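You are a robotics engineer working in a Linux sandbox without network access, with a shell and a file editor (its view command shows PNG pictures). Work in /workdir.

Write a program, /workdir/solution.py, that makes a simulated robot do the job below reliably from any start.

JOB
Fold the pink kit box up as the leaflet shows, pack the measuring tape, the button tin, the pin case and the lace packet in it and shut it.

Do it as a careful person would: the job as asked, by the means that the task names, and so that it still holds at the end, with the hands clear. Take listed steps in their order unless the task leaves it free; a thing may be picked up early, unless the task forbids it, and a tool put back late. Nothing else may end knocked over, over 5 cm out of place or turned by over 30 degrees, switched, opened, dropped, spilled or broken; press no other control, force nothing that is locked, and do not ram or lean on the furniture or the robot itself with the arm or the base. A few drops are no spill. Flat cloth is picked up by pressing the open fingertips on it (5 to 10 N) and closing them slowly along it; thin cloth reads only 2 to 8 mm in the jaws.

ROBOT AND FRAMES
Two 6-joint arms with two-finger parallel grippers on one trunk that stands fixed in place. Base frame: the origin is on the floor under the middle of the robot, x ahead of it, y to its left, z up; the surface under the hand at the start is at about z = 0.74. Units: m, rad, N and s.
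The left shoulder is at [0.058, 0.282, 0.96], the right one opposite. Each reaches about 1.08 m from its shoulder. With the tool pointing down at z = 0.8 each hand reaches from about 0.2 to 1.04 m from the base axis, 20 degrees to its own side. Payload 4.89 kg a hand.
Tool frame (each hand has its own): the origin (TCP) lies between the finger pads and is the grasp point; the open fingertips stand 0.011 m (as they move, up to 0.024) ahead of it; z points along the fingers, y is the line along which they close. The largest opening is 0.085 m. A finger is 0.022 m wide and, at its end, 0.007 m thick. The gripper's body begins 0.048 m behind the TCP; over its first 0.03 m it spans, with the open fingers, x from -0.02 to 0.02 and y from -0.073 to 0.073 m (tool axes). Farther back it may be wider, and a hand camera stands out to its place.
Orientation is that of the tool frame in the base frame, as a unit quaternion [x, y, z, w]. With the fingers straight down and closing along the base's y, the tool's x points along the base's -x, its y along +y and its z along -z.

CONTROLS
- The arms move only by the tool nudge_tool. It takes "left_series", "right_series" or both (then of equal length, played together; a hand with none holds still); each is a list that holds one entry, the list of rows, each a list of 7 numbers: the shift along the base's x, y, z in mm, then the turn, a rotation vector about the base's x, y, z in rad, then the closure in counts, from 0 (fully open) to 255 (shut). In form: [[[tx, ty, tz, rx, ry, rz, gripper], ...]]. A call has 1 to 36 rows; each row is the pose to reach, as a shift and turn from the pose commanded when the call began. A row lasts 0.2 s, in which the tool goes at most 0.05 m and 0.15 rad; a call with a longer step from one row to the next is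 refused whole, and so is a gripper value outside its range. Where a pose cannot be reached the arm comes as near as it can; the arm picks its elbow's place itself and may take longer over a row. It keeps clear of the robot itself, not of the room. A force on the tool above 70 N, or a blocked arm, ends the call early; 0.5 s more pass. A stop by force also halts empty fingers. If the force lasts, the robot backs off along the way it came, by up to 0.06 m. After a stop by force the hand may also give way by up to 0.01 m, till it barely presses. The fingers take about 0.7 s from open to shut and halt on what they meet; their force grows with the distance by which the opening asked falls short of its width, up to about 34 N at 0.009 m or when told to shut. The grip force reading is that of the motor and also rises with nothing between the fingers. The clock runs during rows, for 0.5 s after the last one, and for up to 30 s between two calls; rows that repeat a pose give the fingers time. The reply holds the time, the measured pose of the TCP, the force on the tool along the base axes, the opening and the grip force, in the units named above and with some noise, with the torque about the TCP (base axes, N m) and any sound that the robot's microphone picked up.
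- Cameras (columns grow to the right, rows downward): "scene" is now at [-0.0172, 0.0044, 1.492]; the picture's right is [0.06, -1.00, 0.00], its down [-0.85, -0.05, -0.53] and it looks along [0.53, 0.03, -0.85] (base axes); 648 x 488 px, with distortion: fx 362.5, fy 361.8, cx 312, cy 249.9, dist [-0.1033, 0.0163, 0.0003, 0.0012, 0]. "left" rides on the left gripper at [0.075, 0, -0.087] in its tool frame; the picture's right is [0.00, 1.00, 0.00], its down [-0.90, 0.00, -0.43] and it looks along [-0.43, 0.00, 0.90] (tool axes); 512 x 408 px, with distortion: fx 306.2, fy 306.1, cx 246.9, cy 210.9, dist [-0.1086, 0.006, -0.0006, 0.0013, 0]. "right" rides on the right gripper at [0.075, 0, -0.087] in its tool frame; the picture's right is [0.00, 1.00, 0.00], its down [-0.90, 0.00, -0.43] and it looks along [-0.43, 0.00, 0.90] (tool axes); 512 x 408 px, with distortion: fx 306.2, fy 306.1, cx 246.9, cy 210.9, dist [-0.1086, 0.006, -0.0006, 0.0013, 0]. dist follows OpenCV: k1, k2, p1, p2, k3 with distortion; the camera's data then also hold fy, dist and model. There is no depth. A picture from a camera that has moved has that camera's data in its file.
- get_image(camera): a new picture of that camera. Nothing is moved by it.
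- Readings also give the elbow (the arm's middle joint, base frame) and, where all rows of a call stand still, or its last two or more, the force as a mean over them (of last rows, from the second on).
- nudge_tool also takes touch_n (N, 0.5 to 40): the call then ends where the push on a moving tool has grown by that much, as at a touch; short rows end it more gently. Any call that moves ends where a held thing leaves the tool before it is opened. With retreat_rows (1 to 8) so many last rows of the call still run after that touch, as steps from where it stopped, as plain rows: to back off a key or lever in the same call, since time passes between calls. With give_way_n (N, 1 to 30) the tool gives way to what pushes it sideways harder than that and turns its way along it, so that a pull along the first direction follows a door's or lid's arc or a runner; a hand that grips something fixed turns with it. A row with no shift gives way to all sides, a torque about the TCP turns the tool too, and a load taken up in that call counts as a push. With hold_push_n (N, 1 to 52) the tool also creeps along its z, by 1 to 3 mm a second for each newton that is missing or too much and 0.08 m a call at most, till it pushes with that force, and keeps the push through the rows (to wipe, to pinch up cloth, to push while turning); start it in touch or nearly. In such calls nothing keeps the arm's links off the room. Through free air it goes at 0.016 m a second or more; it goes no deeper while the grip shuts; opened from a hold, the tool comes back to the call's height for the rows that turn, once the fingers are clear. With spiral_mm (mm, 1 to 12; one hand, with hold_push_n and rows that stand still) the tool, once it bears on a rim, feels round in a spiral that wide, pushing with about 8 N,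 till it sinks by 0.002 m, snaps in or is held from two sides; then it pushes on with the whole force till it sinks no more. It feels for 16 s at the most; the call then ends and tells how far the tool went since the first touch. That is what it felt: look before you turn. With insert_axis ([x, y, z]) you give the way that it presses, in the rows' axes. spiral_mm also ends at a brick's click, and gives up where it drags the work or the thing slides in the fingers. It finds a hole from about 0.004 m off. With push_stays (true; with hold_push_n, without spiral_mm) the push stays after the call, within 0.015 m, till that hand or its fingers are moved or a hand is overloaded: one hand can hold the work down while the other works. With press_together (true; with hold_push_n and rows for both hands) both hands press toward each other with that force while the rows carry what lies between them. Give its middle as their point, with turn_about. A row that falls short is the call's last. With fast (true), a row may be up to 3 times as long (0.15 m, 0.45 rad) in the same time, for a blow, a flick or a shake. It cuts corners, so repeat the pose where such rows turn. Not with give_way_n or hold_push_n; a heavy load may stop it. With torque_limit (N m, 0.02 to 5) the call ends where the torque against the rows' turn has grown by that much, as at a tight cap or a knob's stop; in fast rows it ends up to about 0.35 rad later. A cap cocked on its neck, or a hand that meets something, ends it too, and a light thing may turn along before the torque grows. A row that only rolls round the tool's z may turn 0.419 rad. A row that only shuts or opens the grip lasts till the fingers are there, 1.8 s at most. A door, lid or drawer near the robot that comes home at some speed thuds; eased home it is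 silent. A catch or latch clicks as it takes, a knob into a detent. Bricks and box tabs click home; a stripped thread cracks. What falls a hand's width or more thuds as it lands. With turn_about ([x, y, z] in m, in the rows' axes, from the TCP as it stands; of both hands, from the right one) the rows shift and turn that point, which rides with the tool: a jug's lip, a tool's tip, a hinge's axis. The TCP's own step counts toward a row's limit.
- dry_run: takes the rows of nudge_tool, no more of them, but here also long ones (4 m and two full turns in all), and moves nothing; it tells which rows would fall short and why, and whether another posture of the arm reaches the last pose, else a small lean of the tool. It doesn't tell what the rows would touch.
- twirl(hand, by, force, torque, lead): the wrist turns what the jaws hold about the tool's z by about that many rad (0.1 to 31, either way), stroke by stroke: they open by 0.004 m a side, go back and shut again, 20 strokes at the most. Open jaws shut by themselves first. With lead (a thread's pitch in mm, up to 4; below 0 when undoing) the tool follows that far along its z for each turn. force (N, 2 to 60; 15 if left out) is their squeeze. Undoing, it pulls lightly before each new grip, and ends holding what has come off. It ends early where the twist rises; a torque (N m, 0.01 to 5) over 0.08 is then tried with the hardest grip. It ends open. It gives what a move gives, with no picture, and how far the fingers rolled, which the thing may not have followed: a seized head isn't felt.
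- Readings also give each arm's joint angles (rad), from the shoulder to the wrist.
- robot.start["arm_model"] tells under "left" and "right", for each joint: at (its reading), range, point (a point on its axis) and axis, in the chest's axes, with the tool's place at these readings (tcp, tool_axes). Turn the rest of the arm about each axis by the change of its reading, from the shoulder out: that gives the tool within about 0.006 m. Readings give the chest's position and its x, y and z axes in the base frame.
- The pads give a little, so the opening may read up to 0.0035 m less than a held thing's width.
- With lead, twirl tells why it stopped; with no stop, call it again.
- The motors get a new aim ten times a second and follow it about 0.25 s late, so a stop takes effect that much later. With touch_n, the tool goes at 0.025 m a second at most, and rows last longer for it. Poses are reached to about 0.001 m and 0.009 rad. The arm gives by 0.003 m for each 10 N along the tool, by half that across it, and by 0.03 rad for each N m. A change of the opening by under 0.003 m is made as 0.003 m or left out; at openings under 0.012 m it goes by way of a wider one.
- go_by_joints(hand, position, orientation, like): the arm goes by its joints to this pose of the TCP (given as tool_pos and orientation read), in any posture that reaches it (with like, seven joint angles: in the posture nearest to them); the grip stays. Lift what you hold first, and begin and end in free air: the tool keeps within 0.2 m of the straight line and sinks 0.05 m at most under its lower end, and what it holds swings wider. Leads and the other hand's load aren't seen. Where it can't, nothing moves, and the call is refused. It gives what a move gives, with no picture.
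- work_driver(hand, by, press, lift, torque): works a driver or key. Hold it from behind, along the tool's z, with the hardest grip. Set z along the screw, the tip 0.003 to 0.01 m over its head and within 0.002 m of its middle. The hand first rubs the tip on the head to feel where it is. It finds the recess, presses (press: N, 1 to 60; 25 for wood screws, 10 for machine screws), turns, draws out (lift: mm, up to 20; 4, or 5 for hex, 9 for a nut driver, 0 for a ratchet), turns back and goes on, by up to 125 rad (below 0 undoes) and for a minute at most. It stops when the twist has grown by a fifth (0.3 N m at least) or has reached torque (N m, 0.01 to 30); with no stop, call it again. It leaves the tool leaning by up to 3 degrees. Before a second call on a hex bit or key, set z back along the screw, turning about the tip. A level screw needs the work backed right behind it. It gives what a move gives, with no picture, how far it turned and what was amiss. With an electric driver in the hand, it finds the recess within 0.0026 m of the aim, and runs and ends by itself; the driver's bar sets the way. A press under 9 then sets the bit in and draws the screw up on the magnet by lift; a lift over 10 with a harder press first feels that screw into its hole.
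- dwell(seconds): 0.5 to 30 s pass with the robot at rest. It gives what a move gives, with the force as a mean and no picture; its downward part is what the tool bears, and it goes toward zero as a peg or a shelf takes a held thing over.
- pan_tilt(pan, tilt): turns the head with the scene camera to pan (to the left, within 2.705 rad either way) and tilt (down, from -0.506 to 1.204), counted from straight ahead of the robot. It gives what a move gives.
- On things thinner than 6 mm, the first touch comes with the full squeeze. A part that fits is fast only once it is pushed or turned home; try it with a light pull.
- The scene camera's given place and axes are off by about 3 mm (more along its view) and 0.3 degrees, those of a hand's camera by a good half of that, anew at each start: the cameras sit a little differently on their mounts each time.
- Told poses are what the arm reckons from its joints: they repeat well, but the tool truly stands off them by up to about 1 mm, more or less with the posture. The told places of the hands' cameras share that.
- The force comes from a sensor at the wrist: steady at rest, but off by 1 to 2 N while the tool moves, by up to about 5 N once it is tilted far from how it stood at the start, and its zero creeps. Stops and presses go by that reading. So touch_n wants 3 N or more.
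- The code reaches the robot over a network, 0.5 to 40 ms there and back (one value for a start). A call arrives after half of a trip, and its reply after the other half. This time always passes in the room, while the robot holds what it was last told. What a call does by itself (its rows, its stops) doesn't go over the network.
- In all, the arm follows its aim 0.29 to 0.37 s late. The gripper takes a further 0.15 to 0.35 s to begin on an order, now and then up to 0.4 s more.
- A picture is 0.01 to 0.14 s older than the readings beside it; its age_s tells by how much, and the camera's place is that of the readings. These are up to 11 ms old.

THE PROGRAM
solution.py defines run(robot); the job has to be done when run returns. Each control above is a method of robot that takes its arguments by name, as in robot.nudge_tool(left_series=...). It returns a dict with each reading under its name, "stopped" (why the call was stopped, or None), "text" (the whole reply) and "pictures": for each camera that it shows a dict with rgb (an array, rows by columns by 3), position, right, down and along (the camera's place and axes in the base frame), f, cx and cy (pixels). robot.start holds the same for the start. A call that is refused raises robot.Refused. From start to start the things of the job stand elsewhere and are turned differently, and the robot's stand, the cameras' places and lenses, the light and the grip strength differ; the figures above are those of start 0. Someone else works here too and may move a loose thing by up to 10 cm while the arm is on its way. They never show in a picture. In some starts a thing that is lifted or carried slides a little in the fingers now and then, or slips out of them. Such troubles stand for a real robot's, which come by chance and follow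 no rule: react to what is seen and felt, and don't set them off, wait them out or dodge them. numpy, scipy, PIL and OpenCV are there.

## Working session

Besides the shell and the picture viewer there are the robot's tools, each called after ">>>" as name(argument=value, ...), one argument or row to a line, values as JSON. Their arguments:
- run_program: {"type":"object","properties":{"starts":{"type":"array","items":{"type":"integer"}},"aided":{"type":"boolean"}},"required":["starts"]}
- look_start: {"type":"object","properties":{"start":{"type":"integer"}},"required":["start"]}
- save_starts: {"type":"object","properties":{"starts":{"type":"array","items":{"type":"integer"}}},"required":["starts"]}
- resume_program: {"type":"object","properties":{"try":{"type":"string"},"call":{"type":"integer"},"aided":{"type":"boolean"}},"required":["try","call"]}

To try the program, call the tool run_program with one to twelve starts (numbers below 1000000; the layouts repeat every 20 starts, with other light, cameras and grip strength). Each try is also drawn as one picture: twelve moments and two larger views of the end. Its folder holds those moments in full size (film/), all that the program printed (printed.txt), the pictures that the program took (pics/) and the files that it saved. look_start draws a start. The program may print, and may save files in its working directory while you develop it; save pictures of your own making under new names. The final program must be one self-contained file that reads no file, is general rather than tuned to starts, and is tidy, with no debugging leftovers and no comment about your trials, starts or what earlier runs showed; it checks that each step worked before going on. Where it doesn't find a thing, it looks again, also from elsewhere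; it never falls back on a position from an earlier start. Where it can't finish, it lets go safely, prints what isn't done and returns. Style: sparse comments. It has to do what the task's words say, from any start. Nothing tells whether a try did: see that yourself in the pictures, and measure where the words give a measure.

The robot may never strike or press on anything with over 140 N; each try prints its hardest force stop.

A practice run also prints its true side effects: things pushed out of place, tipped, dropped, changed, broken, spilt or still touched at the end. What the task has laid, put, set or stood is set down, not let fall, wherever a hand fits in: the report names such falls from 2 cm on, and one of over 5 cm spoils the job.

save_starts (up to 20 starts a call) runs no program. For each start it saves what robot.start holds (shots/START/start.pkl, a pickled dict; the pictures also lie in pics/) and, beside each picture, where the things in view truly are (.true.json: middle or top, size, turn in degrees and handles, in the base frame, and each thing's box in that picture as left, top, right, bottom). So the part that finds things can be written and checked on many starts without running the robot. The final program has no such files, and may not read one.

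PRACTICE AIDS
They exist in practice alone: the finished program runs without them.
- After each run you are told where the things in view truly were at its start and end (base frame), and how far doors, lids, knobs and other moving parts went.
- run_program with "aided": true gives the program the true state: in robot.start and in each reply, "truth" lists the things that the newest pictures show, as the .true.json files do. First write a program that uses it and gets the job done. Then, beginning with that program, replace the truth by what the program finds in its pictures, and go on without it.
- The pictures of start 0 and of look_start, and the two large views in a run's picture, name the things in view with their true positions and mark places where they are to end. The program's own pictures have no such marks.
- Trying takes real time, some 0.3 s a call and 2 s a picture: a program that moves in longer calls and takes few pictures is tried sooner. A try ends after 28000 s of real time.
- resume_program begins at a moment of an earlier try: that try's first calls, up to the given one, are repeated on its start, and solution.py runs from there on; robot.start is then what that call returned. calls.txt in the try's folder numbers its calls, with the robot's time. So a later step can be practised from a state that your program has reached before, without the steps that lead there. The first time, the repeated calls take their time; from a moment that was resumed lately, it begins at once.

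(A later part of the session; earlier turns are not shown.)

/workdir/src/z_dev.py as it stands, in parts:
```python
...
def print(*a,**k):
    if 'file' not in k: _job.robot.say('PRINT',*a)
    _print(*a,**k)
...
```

```bash
cd /workdir; for s in 29 34; do echo "--- $s"; awk '/== front wall/{f=1} /== (near|far) wing/{f=0} f' runs/052_start$s/moves.txt | head -42 | python3 -c "
import sys,re
for l in sys.stdin:
    m=re.findall(r' (?:fw|wt|iw)=-?\d+',l)
    print(l[:140].rstrip() if ' _mv ' not in l else l[:l.index(' o')].replace('_mv ','')+''.join(sorted(m)))"; done
```

```text
--- 29
81 171 == front wall real 224
82 174.8 r[  0.3 -96.   18.8] F[0.5 0.1 0.3] fw=-0 iw=-0 wt=0
83 176.4 r[  0.3 -96.2   2.3] F[-1.4 -0.2  5.1] fw=-0 iw=-0 wt=0
84 177.9 r[   1.  -198.4    9.3] F[ 0.6  0.3 -0.2] fw=-0 iw=-0 wt=0
85 178.8 r[   0.4 -198.3    2.5] F[0.5 0.1 0.2] fw=-0 iw=-0 wt=0
86 179.9 r[   1.  -198.5    0.7] F[0.4 0.  0.1] fw=-0 iw=-0 wt=0
87 181.8 r[   1.4 -193.5    0.5] F[  0.3 -14.2   3.5] fw=-0 iw=-0 wt=-0
88 185.5 r[   0.1 -165.1   58.6] F[ 1.4 -4.7  1.6] fw=26 iw=14 wt=17
89 189 ! ['stopped in row 14 (right hand): the held thing left the tool; the commanded pose is now the measured one']
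89 188.6 r[  0.2 -94.7  85.9] F[ 1.2 -1.5  0.8] fw=81 iw=6 wt=12
90 189.5 r[ -0.3 -91.6  85. ] F[-0.1 -1.7 -0.1] fw=84 iw=6 wt=12
91 197.3 r[  0.1 -36.4  23.9] F[1.7 4.8 2.6] fw=88 iw=39 wt=97
92 199.2 r[  0.2 -50.2  19.4] F[ 0.  12.3 -0.2] fw=89 iw=62 wt=97
93 203 ! ['stopped in row 16 (left hand): the force on the tool passed its limit at 70 N (the readings are from after the']
93 202.8 r[  0.6 -49.6   8.5] F[0.5 1.8 1.1] fw=89 iw=65 wt=95
93 203 PRINT front wall: stopped in row 16 (left hand): the force on the tool passed its limit at 70 N (the readings are from after the stop
94 207.6 l[-16.  289.3 227.5] F[ 0.3 -1.1 -0.6] fw=50 iw=32 wt=56
95 209.8 l[ 50.9  60.  286.8] F[-0.6 -1.8 -0.6] fw=50 iw=32 wt=56
96 210 see True 187 [485.3  75.9  -3.3] [ 0.3 -1.1 -0.3] ffe=78/84 fw*=62/50 wt*=90/56 iw*=90/32
97 212.5 l[-16.6 289.7 238.4] F[ 0.7 -0.6 -0.4] fw=50 iw=32 wt=56
98 214.8 l[ 50.7  30.  236.7] F[ 0.1 -1.   0.2] fw=50 iw=32 wt=56
99 215 see True 164 [485.8  75.6  -3.2] [ 0.8 -1.4 -0.2] ffe=79/84 fw=62/50 wt=90/56 iw=90/32
100 216.8 l[ 50.5 250.1 236.6] F[-0.2 -1.4 -0.9] fw=50 iw=32 wt=56
101 218.3 r[ -1.  -77.9  17.8] F[-0.   0.1  0.2] fw=24 iw=32 wt=55
102 219.8 r[ -0.8 -77.5  22.4] F[-1.8 -1.2  9.6] fw=30 iw=8 wt=62
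103 222.5 r[ -0.9 -54.5  21.3] F[ 0.5 -5.  12.4] fw=31 iw=5 wt=63
104 224.8 r[ -0.  -78.2  23.3] F[ 0.8  0.1 -0.1] fw=34 iw=17 wt=53
105 227.0 l[-15.6 289.6 237.7] F[ 0.2 -1.  -0.2] iw=17 wt=53
106 229.3 l[ 50.9  60.3 236.7] F[-0.4 -1.2  0.2] fw=34 iw=17 wt=53
107 229 see True 165 [488.  139.2  -3. ] [ 0.  -0.8 -0. ] fw=61/34 wt=90/53 iw=90/17
108 230.8 l[ 50.7  60.1 237. ] F[-0.3 -1.1 -0.1] iw=17
109 231 see True 183 [488.4 139.5  -2.9] [ 0.4 -0.5  0.1] fbe=79/85 iw=90/17
110 233.0 l[-15.1 289.5 238.1] F[ 0.1 -1.1 -0.4] fw=34 iw=17 wt=53
111 236.5 l[-0.2 20.8 97.2] F[ 0.5  1.8 -1.1] fw=34 iw=17 wt=53
112 236 see True 97 [486.9 130.6  -3. ] [-1.1 -9.4 -0. ] fbe=79/85 fw=60/34 wt=90/53 iw=90/17
113 237.9 l[-0.3 14.9 11.5] F[ 0.8  1.3 -0.5] fw=34 iw=17 wt=53
114 239.8 l[ 0.5 14.6  8.2] F[-3.3 -1.4 38.3] fw=34 iw=17 wt=53
115 240 see True 103 [486.3 138.3  -3.2] [-1.7 -1.7 -0.2] fbe=78/85 fw=59/34 wt=90/53 iw=90/17
116 243.6 r[   0.1 -167.7   62.2] F[ 0.6 -0.2  0.1] fw=34 iw=17 wt=53
117 247.4 r[ -0.5 -92.5  87. ] F[ 0.6  0.1 -0.2] fw=34 iw=17 wt=53
118 255.3 r[  0.3 -40.6  22.9] F[0.7 0.2 0.1] fw=34 iw=17 wt=53
119 257.2 r[ -0.2 -56.2  18.8] F[ 0.6  0.2 -0.1] fw=34 iw=17 wt=53
--- 34
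69 150 == front wall real 188
70 153.6 r[  1.  -96.2  19.5] F[ 0.7 -0.  -0.3] fw=-0 iw=-0 wt=0
71 155.3 r[  0.4 -96.2   2.5] F[1.4 0.1 3. ] fw=-0 iw=-0 wt=0
72 156.8 r[   1.3 -198.6    9.1] F[ 0.4 -0.6  0. ] fw=-0 iw=-0 wt=0
73 157.7 r[   0.8 -198.9    3. ] F[ 0.5 -0.5  0.9] fw=-0 iw=-0 wt=0
74 158.8 r[   0.8 -198.2    1. ] F[ 0.4 -0.6  0.5] fw=-0 iw=-0 wt=0
75 160.7 r[   1.4 -193.7    0.8] F[ -0.1 -13.6   0.8] fw=-0 iw=-0 wt=-0
76 164.4 r[   0.2 -164.8   59.5] F[ 1.2 -6.3  1.7] fw=29 iw=13 wt=14
77 167.9 r[  0.5 -92.2  86.8] F[ 0.6 -2.2  0. ] fw=85 iw=6 wt=8
78 175.8 r[  0.2 -36.7  24.3] F[1. 5. 2.] fw=88 iw=40 wt=96
79 177.8 r[ -0.1 -50.9  20.3] F[-0.4 12.  -1.3] fw=89 iw=62 wt=97
80 181 ! ['stopped in row 10 (right hand): the held thing left the tool; the commanded pose is now the measured one']
80 180.7 r[  0.6 -43.3   6.8] F[-1.2  2.3  0.5] fw=89 iw=59 wt=97
81 183 ! ['stopped in row 8 (left hand): the force on the tool passed its limit at 70 N (the readings are from after the ']
81 182.8 r[  0.4 -53.    8.8] F[-0.2  2.4  1.4] fw=89 iw=74 wt=88
81 183 PRINT front wall: stopped in row 8 (left hand): the force on the tool passed its limit at 70 N (the readings are from after the stop)
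82 187.7 l[-61.8 282.9 228. ] F[ 0.3 -0.6  0.4] fw=50 iw=37 wt=56
83 190.0 l[ 51.6  59.7 286.8] F[0.1 0.3 0.2] fw=50 iw=37 wt=56
84 190 see True 214 [519.4 124.  -12.5] [-0.6 -2.   0.5] fw*=49/50 wt*=90/56 iw*=90/37
85 192.4 l[-61.8 283.4 238.4] F[0.2 0.  0.2] fw=50 iw=37 wt=56
86 196.1 l[ 0.4 20.7 96.6] F[ 0.5 -0.3 -0.4] fw=50 iw=37 wt=56
87 196 see True 99 [519.1 126.8 -12.5] [-0.9  0.8  0.5] wt=90/56 iw=90/37
88 197.5 l[ 0.9 15.2 11.4] F[ 0.6 -0.6 -0.2] fw=50 iw=37 wt=56
89 200.1 l[ 1.7 14.7  7.7] F[-7.4 -4.1 40.6] fw=50 iw=37 wt=56
90 200 see True 129 [519.2 125.5 -12.6] [-0.8 -0.5  0.4] wt=90/56 iw=90/37
91 204.9 r[  -0.9 -166.9   62.4] F[ 0.6 -0.5 -0.5] fw=50 iw=37 wt=56
92 208.6 r[ -0.4 -92.3  87. ] F[ 0.7 -0.7  0.4] fw=50 iw=37 wt=56
93 216.5 r[ -0.3 -39.4  23.3] F[ 0.5 -0.6 -0.2] fw=50 iw=37 wt=56
94 218.4 r[ -0.8 -56.   20. ] F[ 1.  -0.4  0.5] fw=50 iw=37 wt=56
95 223.3 r[ -0.2 -72.8   6.8] F[ 0.2 -1.1 -0.1] fw=46 iw=37 wt=55
96 225.0 r[ -1.  -41.9   7. ] F[ 0.4 -0.9  1. ] fw=46 iw=37 wt=55
97 227.9 r[ -0.4 -72.6   6.9] F[ 0.1 -0.4  0.1] fw=46 iw=37 wt=55
98 229.7 r[ -0.7 -77.7  56.9] F[ 0.5 -0.4  0.4] fw=40 iw=35 wt=52
99 231.4 r[ -0.4 -77.8  41.8] F[ 0.8 -1.3  0.3] fw=40 iw=35 wt=52
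100 232.9 r[ -1.1 -48.5  18.2] F[ 0.5 -0.6  0. ] fw=40 iw=35 wt=52
101 234.2 r[ -0.5 -42.1   6.6] F[ 0.4 -0.5  0.3] fw=40 iw=35 wt=52
102 237.1 r[ -0.6 -72.7   7. ] F[ 0.9 -1.1  0.1] fw=40 iw=35 wt=52
103 238.8 r[ -1.  -77.5  57. ] F[ 0.2 -0.1  0.4] fw=40 iw=35 wt=52
104 240.5 r[ -0.6 -77.7  41.7] F[ 0.8 -0.7  0.6] fw=40 iw=35 wt=52
105 242.0 r[ -0.8 -48.   18. ] F[ 0.7 -0.7 -0.1] fw=40 iw=35 wt=52
106 243.3 r[ -1.  -41.9   7.1] F[-0.4  0.   0.4] fw=40 iw=35 wt=52
107 246.2 r[ -0.4 -72.8   6.6] F[ 0.1 -0.9  0.5] fw=40 iw=35 wt=52
```

```bash
cd /workdir && grep -E "see|==" runs/052_start29/dev.txt | awk '/front wall/{f=1} f' | cut -c1-150 | head -24; for s in 25 38; do grep -B3 -A5 "PRINT [mb]" runs/052_start$s/dev.txt | cut -c1-150; done
```

```text
81 171 == front wall real 224
96 210 see True 187 [485.3  75.9  -3.3] [ 0.3 -1.1 -0.3] ffe=78/84 fw*=62/50 wt*=90/56 iw*=90/32
99 215 see True 164 [485.8  75.6  -3.2] [ 0.8 -1.4 -0.2] ffe=79/84 fw=62/50 wt=90/56 iw=90/32
107 229 see True 165 [488.  139.2  -3. ] [ 0.  -0.8 -0. ] fw=61/34 wt=90/53 iw=90/17
109 231 see True 183 [488.4 139.5  -2.9] [ 0.4 -0.5  0.1] fbe=79/85 iw=90/17
112 236 see True 97 [486.9 130.6  -3. ] [-1.1 -9.4 -0. ] fbe=79/85 fw=60/34 wt=90/53 iw=90/17
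115 240 see True 103 [486.3 138.3  -3.2] [-1.7 -1.7 -0.2] fbe=78/85 fw=59/34 wt=90/53 iw=90/17
137 294 see True 94 [487.6 139.1  -3. ] [-1.4 -1.9  0. ] fbe=78/85 fw*=82/34 wt*=86/53 iw*=90/17
137 294 == near wing real 394
140 303 see True 114 [488.9 140.6  -2.9] [-0.1 -0.4  0.1] fbe=78/85
143 306 see True 151 [488.9 140.8  -3. ] [-0.1 -0.2 -0. ] nbe=80/85 fbe=77/85
155 332 see True 158 [488.7 141.8  -3.8] [-1.3 -0.2  0.2] nbe=79/85 fbe=77/85 nwg*=98/96
155 332 == far wing real 449
166 358 see True 155 [490.1 142.2  -3.4] [ 0.1  0.2 -0.4] nbe=79/85 fbe=77/85 fwg*=97/96
166 358 == flap real 490
169 366 see True 104 [490.1 141.1  -3.2] [ 0.1  0.1 -0.2] nbe=79/85 fbe=77/85
172 369 see True 132 [489.6 141.4  -3.3] [-0.4 -0.6 -0.3] nbe=78/85 fbe=76/85
184 392 see True 131 [489.5 141.6  -3.4] [-0.5  0.6 -0.4] nbe=78/85 fbe=76/85 f*=60/59
184 392 == raise lid real 537
187 400 see True 151 [490.3 140.8  -3.3] [ 0.3 -0.2 -0.3] nbe=77/85 ffe=90/83 fbe=76/85 fw=90/34 wt=90/53 iw=90/18
190 404 see True 146 [490.3 140.5  -3.3] [ 0.3 -0.5 -0.3] nbe=77/85 ffe=90/83 fbe=77/85 fw=90/34 wt=90/53 iw=90/18
198 420 see True 170 [490.  140.3  -3.4] [ 0.  -1.7 -0.4] nbe=77/86 ffe=90/83 fbe=77/85 fw=90/34 wt=90/53 iw=90/18 bw*=29/29
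198 420 == measuring tape real 582
208 440 see True 90 [488.6 266.8   5.1] [ -0.4 -40.2  -1.9] ns=92/87 ffe=90/83 fw=90/36 wt=90/55 iw=90/24 fwg=110/96
225 468 item measuring tape box [34.8 39.4] z 13.2 tilt 12 w 50 err [ 1.  -0.7  2.2] yaw 3 true tilt 0 0.3s
225 468 == button tin real 644
230 474 item button tin box [ 280.  -249.7] z 15.9 tilt 5 w 48 err [ 0.4 -0.6  1.9] yaw 71 true tilt 0 0.3s
233 479 PRINT button tin: the button tin isn't between the fingers
236 484 see True 198 [365.4 220.6 -30.7] [-0.6 -1.4  0.3] nbe=78/86
241 492 item button tin box [ 336.8 -221.8] z 15.1 tilt 2 w 48 err [-0.1 -1.   1.1] yaw 50 true tilt 0 0.3s
245 496 item button tin box [ 336.9 -221.8] z 15.8 tilt 1 w 48 err [-0.1 -1.1  1.8] yaw 28 true tilt 0 0.3s
250 508 see True 122 [365.2 220.3 -30.9] [-0.8 -1.7  0.1] nbe=78/86
256 518 item button tin box [-34.7  43.2] z 14.1 tilt 11 w 48 err [0.6 0.4 1.1] yaw 24 true tilt 0 0.3s
166 349 see True 171 [492.4  92.2  -0.7] [-0.6 -2.8 -0.7] nbe=78/85 bw*=28/29
166 349 == measuring tape real 465
171 358 item measuring tape box [ 194.4 -338. ] z 12.3 tilt 9 w 50 err [1.  1.  0.3] yaw 58 true tilt 0 0.4s
173 361 PRINT measuring tape: the fingers don't get down beside the measuring tape
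176 367 see True 200 [491.8  94.2  -0.6] [-1.2 -0.8 -0.6] nbe=78/85
181 375 item measuring tape box [ 174.7 -364. ] z 15.5 tilt 19 w 50 err [0.5 0.3 3.5] yaw 39 true tilt 0 0.3s
185 378 item measuring tape box [ 175.  -362.9] z 12.0 tilt 8 w 50 err [0.8 1.3 0. ] yaw 62 true tilt 0 0.3s
190 389 see True 82 [492.5  94.1  -0.9] [-0.5 -0.9 -0.9] nbe=78/85
196 399 item measuring tape box [35.3 40.5] z 13.2 tilt 11 w 50 err [0.6 1.3 2.2] yaw 57 true tilt 0 0.3s
```

```bash
cd /workdir && wc -l src/*.py && cat src/a_base.py && cat src/d_arms.py
```

```text
  119 src/a_base.py
  192 src/b_vision.py
  155 src/c_find.py
  193 src/d_arms.py
  128 src/e_plan.py
  553 src/f_job.py
   88 src/z_dev.py
 1428 total
"""Folds the pink kit box as the leaflet shows, packs the four notions and shuts the lid.

Lengths are in mm and angles in degrees. Heights count from the table top. The box frame has its
origin in the middle of the box's floor, y toward the lid and x across.
"""
import copy
import re
from collections import namedtuple
from functools import partial

import cv2
import numpy as np
from scipy.optimize import least_squares
from scipy.spatial import ConvexHull
from scipy.spatial.transform import Rotation

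TABLE = np.array([0.0, 0.0, 740.0])
UP = np.array([0.0, 0.0, 1.0])
CARD = 3.0
HANDS = ("left", "right")
OTHER = {"left": "right", "right": "left"}


class Failed(Exception):
    """A step can't be finished."""


class Stopped(Exception):
    """A move ended before its goal; the step may be tried again."""


def turn(axis, angle):
    return Rotation.from_euler(axis, angle, degrees=True)


def cos_sin(angle):
    return np.cos(np.radians(angle)), np.sin(np.radians(angle))


def unit(vector):
    return np.asarray(vector, float) / np.linalg.norm(vector)


def placed(pose, points):
    """Table x, y of points given in the frame of pose (x, y, yaw); pose may be an array of poses."""
    pose, points = np.asarray(pose, float)[..., None, :], np.asarray(points, float)
    c, s = cos_sin(pose[..., 2])
    return np.stack([pose[..., 0] + c * points[..., 0] - s * points[..., 1],
                     pose[..., 1] + s * points[..., 0] + c * points[..., 1]], -1)


def relative(pose, points):
    """Inverse of placed, for one pose."""
    c, s = cos_sin(pose[2])
    return (np.asarray(points, float)[..., :2] - pose[:2]) @ np.array([[c, -s], [s, c]])


def rectangle(width, length):
    return np.array([(1, 1), (-1, 1), (-1, -1), (1, -1)]) * [width / 2, length / 2]


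def wrapped(angle, period=360):
    return (angle + period / 2) % period - period / 2


# ---------------------------------------------------------------- the blank

Panel = namedtuple("Panel", "parent hinge outward outline")
SIDE = {-1: "near side", 1: "far side"}
WING = {-1: "near wing", 1: "far wing"}
EAR = {(x, y): f"{SIDE[x][:-5]} {end} ear" for x in SIDE for y, end in ((-1, "front"), (1, "back"))}


def blank_panels():
    def strip(parent, y0, y1, half0, half1):
        outline = [(half0, y0), (half1, y1), (-half1, y1), (-half0, y0)]
        return Panel(parent, (0, y0), (0, np.sign(y1 - y0)), np.array(outline, float))

    panels = {
        "floor": strip(None, -81.5, 81.5, 91.5, 91.5),
        "front wall": strip("floor", -81.5, -129.5, 92, 92),
        "wall top": strip("front wall", -129.5, -137, 87.5, 87.5),
        "inner wall": strip("wall top", -137, -182.5, 87.5, 85.5),
        "back wall": strip("floor", 81.5, 130, 90, 90),
        "lid": strip("back wall", 130, 283, 87.5, 87.5),
        "flap": strip("lid", 283, 323, 82, 72),
    }
    side = np.array([(91.5, -78), (139.5, -78), (139.5, 78), (91.5, 78)])
    ear = np.array([(94, 78), (137.5, 78), (137.5, 118), (127, 136), (94, 136)])
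    wing = np.array([(87.5, 135), (100, 143), (111, 153), (120, 166), (127.5, 181), (127.5, 262), (87.5, 277)])
    for x in SIDE:
        panels[SIDE[x]] = Panel("floor", (91.5 * x, 0), (x, 0), side * [x, 1])
        panels[WING[x]] = Panel("lid", (87.5 * x, 0), (x, 0), wing * [x, 1])
        for y in (-1, 1):
            panels[EAR[x, y]] = Panel(SIDE[x], (0, 78 * y), (0, y), ear * [x, y])
    return panels


PANELS = blank_panels()


def folded(pose, angles):
    """Corners of each panel's middle plane, and its normal, in table axes."""
    frames, shapes = {}, {}
    for name, panel in PANELS.items():
        if panel.parent is None:
            c, s = cos_sin(pose[2])
            frames[name] = np.array([[c, -s, 0], [s, c, 0], [0, 0, 1]]), np.array([pose[0], pose[1], CARD / 2])
        else:
            axes, origin = frames[panel.parent]
            hinge = np.array([*panel.hinge, 0.0])
            axis = np.array([panel.outward[1], -panel.outward[0], 0.0])
            fold = cv2.Rodrigues(axis * np.radians(angles.get(name, 0)))[0]
            frames[name] = axes @ fold, origin + axes @ (hinge - fold @ hinge)
        axes, origin = frames[name]
        shapes[name] = panel.outline @ axes[:, :2].T + origin, axes[:, 2]
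    return shapes


# ---------------------------------------------------------------- moving

Aim = namedtuple("Aim", "point rotation opening")
WIDEST = 85.3
DOWN = Rotation.from_quat([0, 1, 0, 0])
ACROSS = {"left": turn("z", -90) * DOWN, "right": turn("z", 90) * DOWN}
LEANING = {"left": turn("x", -35) * ACROSS["left"], "right": turn("x", 35) * ACROSS["right"]}


def finger_reach(opening):
    """How far the fingertips stand ahead of the tool point."""
    return np.sqrt(57 ** 2 - (opening / 2 - 5.5) ** 2) - 32.4


def tips(point, rotation, opening=0, offset=(0, 0, 0)):
    """Aim that brings a spot of the fingertips (offset from their middle, tool axes) to a point."""
    return Aim(np.asarray(point, float) - rotation.apply(finger_reach(opening) * UP + offset), rotation, opening)


def camera_over(y, yaw=0, x=0, height=350):
    rotation = turn("z", yaw) * turn("y", 13) * DOWN
    return Aim(np.array([x, y, height]) - rotation.apply([75, 0, -87]), rotation, WIDEST)


class Arms:
    """Takes the hands through aims given in a frame (x, y, yaw) on the table."""

    def __init__(self, robot):
        self.robot, self.reading, self.aim = robot, robot.start, {}
        self.frame = np.zeros(3)
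        for hand in HANDS:
            self.aim[hand] = Aim(*self.measured(hand), self.opening(hand))

    def measured(self, hand):
        return np.array(self.reading[hand + "_tool_pos"]) * 1000 - TABLE, Rotation.from_quat(
            self.reading[hand + "_orientation"])

    def opening(self, hand):
        return self.reading[hand + "_opening"] * 1000

    def force(self, hand):
        return turn("z", -self.frame[2]).apply(self.reading[hand + "_contact_force"])

    def settle(self, hand):
        self.aim[hand] = Aim(*self.measured(hand), self.aim[hand].opening)

    def here(self, hand):
        point, rotation = self.measured(hand)
        return Aim(np.array([*relative(self.frame, point), point[2]]), turn("z", -self.frame[2]) * rotation,
                   self.aim[hand].opening)

    def tip(self, hand, offset=(0, 0, 0)):
        point, rotation, opening = self.here(hand)
        return point + rotation.apply(finger_reach(opening) * UP + offset)

    def rows(self, hand, aims, step, swing):
        last, rows = self.aim[hand], []
        for point, rotation, opening in aims:
            point = np.array([*placed(self.frame, [point])[0], point[2]])
            spin = (turn("z", self.frame[2]) * rotation * last.rotation.inv()).as_rotvec()
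            count = max(1, int(np.ceil(max(np.linalg.norm(point - last.point) / step, np.linalg.norm(spin) / swing))))
            rows += [Aim(last.point + (point - last.point) * share, Rotation.from_rotvec(spin * share) * last.rotation,
                         opening) for share in np.arange(1, count + 1) / count]
            last = rows[-1]
        return rows

    def series(self, plans):
        return {hand + "_series": [[[*map(float, row.point - self.aim[hand].point),
                                     *map(float, (row.rotation * self.aim[hand].rotation.inv()).as_rotvec()),
                                     int(np.clip(round(255 * (1 - row.opening / WIDEST)), 0, 255))] for row in rows]]
                for hand, rows in plans.items()}

    def planned(self, paths, step, swing, wait=0):
        plans = {hand: self.rows(hand, aims, step, swing) for hand, aims in paths.items()}
        count = max(map(len, plans.values())) + wait
        return {hand: rows + rows[-1:] * (count - len(rows)) for hand, rows in plans.items()}

    def can_reach(self, paths):
        return "every row is in reach" in self.robot.dry_run(**self.series(self.planned(paths, 1e4, 10)))["text"]

    def move(self, paths, step=45, swing=0.14, wait=0, laden=False, **options):
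        """Moves one hand or both, step mm to a row, then waits some rows. Returns the replies' text."""
        plans, text = self.planned(paths, step, swing, wait), ""
        for _ in range(30):
            batch = {hand: rows[:36] for hand, rows in plans.items()}
            self.reading = self.robot.nudge_tool(**self.series(batch), **options)
            text += self.reading["text"]
            stop, short = self.reading["stopped"] or "", "out of reach" in self.reading["text"]
            for hand, rows in batch.items():
                self.aim[hand] = rows[-1]
                point, rotation = self.measured(hand)
                miss = np.linalg.norm(point - rows[-1].point)
                astray = miss > 2.5 or (rotation * rows[-1].rotation.inv()).magnitude() > 0.03
                unloaded = np.linalg.norm(self.force(hand)) < 2 + miss / 2
                if stop or short or "hold_push_n" in options or (astray and unloaded):
                    self.settle(hand)
            done = 36
            if "held thing" in stop and not laden:
                done = int(re.search(r"row (\d+)", stop)[1]) - 1
            elif "as much as was asked" in stop:
                return text
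            elif stop or short:
                raise Stopped(stop or "out of reach")
            plans = {hand: rows[done:] for hand, rows in plans.items()}
            if not any(plans.values()):
                return text
        raise Stopped("the move keeps being stopped")

    def press(self, hand, force):
        """Presses straight down and leaves the push on."""
        self.move({hand: [self.here(hand)] * 6}, hold_push_n=force, push_stays=True, insert_axis=[0, 0, -1])
        if self.force(hand)[2] < force / 2:
            raise Stopped("nothing to press on")

    def risen(self, hand, height):
        """Aim straight above a hand, with its fingertips at this height at least."""
        aim = self.here(hand)
        return aim._replace(point=aim.point + max(0, height - self.tip(hand)[2]) * UP)


class Flap:
    """A flap with the two fingertips that work it, in the plane square to its crease."""

    def __init__(self, hand, name, edge, length, rotation):
        self.hand, self.name, self.length, self.rotation, self.opening = hand, name, length, rotation, 40
        self.out = np.array([*PANELS[name].outward, 0.0])
        self.along = np.array([-self.out[1], abs(self.out[0]), 0])
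        self.hinge = np.array([*edge, 0.0]) - length * self.out
        self.offset = np.array([-11 * np.sign(rotation.apply([1, 0, 0]) @ self.out), 0, 0])

    def aim(self, out, up, further=0, higher=0):
        """One fingertip's inner edge at (out, up) from the crease, the other's further out and higher."""
        skew = np.cross(self.along, unit((self.opening + 5.3) * self.along + further * self.out + higher * UP))
        point = self.hinge + (out + further / 2) * self.out + (up + higher / 2) * UP
        return tips(point, Rotation.from_rotvec(skew) * self.rotation, self.opening, self.offset)

    def where(self, arms):
        point = arms.tip(self.hand, self.offset) - self.hinge
        return point @ self.out, point[2]

    def arc(self, first, last):
        """Aims that push the flap's outer face from one angle to another."""
        aims = []
        for angle in [*range(first, last, 10), last]:
            c, s = cos_sin(angle)
            if angle <= 90:
                aims.append(self.aim(self.length * c + 1.5 * s, max(1.5, self.length * s - 1.5 * c - 10.5)))
            else:
                aims.append(self.aim((self.length - 11) * c + 1.5 * s, 1.5 + (self.length - 11) * s - 1.5 * c))
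        return aims


def side_flap(hand, x):
    return Flap(hand, SIDE[x], (139.5 * x, 28 if hand == "left" else -28), 48, DOWN)


def ear_sweep(x, y, first, last):
    """Aims for the shut fingers that swing an ear about its upright crease."""
    aims = []
    for angle in np.linspace(first, last, int(abs(last - first) / 15) + 2):
        c, s = cos_sin(angle)
        beside = 1.4 + 11 * abs(c) + 7 * abs(s)
        aims.append(tips((x * (95.5 - 40 * s + beside * c), y * (78 + 40 * c + beside * s), 10), DOWN))
    return aims


def flap_grip(angle, opening=0, back=0):
    """Aim for the left hand on the lid's flap, with back wall and lid raised together by an angle."""
    c, s = cos_sin(angle)
    lean, radius = turn("x", angle - 28), 201.5 + min(1.5, angle / 2)
    return Aim(np.array([0, 81.5 + radius * c, 1.5 + radius * s]) + lean.apply((41 + back) * UP), lean * DOWN, opening)


def lid_finger(y, z):
    """Aim for the left hand's front fingertip; the other finger comes to stand behind the back wall."""
    return tips((0, y, z), turn("x", -35) * DOWN, 66, (0, -35.5, 0))


def on_lid(angle, along=None):
    c, s = cos_sin(angle)
    along = (53.6 + 1.5 * c) / s if along is None else along
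    return lid_finger(81.5 - along * s + 1.5 * c, 49.5 + along * c + 1.5 * s)


def flap_finger(y, z):
    return tips((0, y, z), turn("x", 30) * ACROSS["right"], 0, (-11, 0, 0))


def on_flap(lid, flap, along):
    (c, s), (fc, fs) = cos_sin(lid), cos_sin(lid + flap)
    return flap_finger(81.5 - 153 * s - along * fs + 1.5 * fc, 49.5 + 153 * c + along * fc + 1.5 * fs)
```

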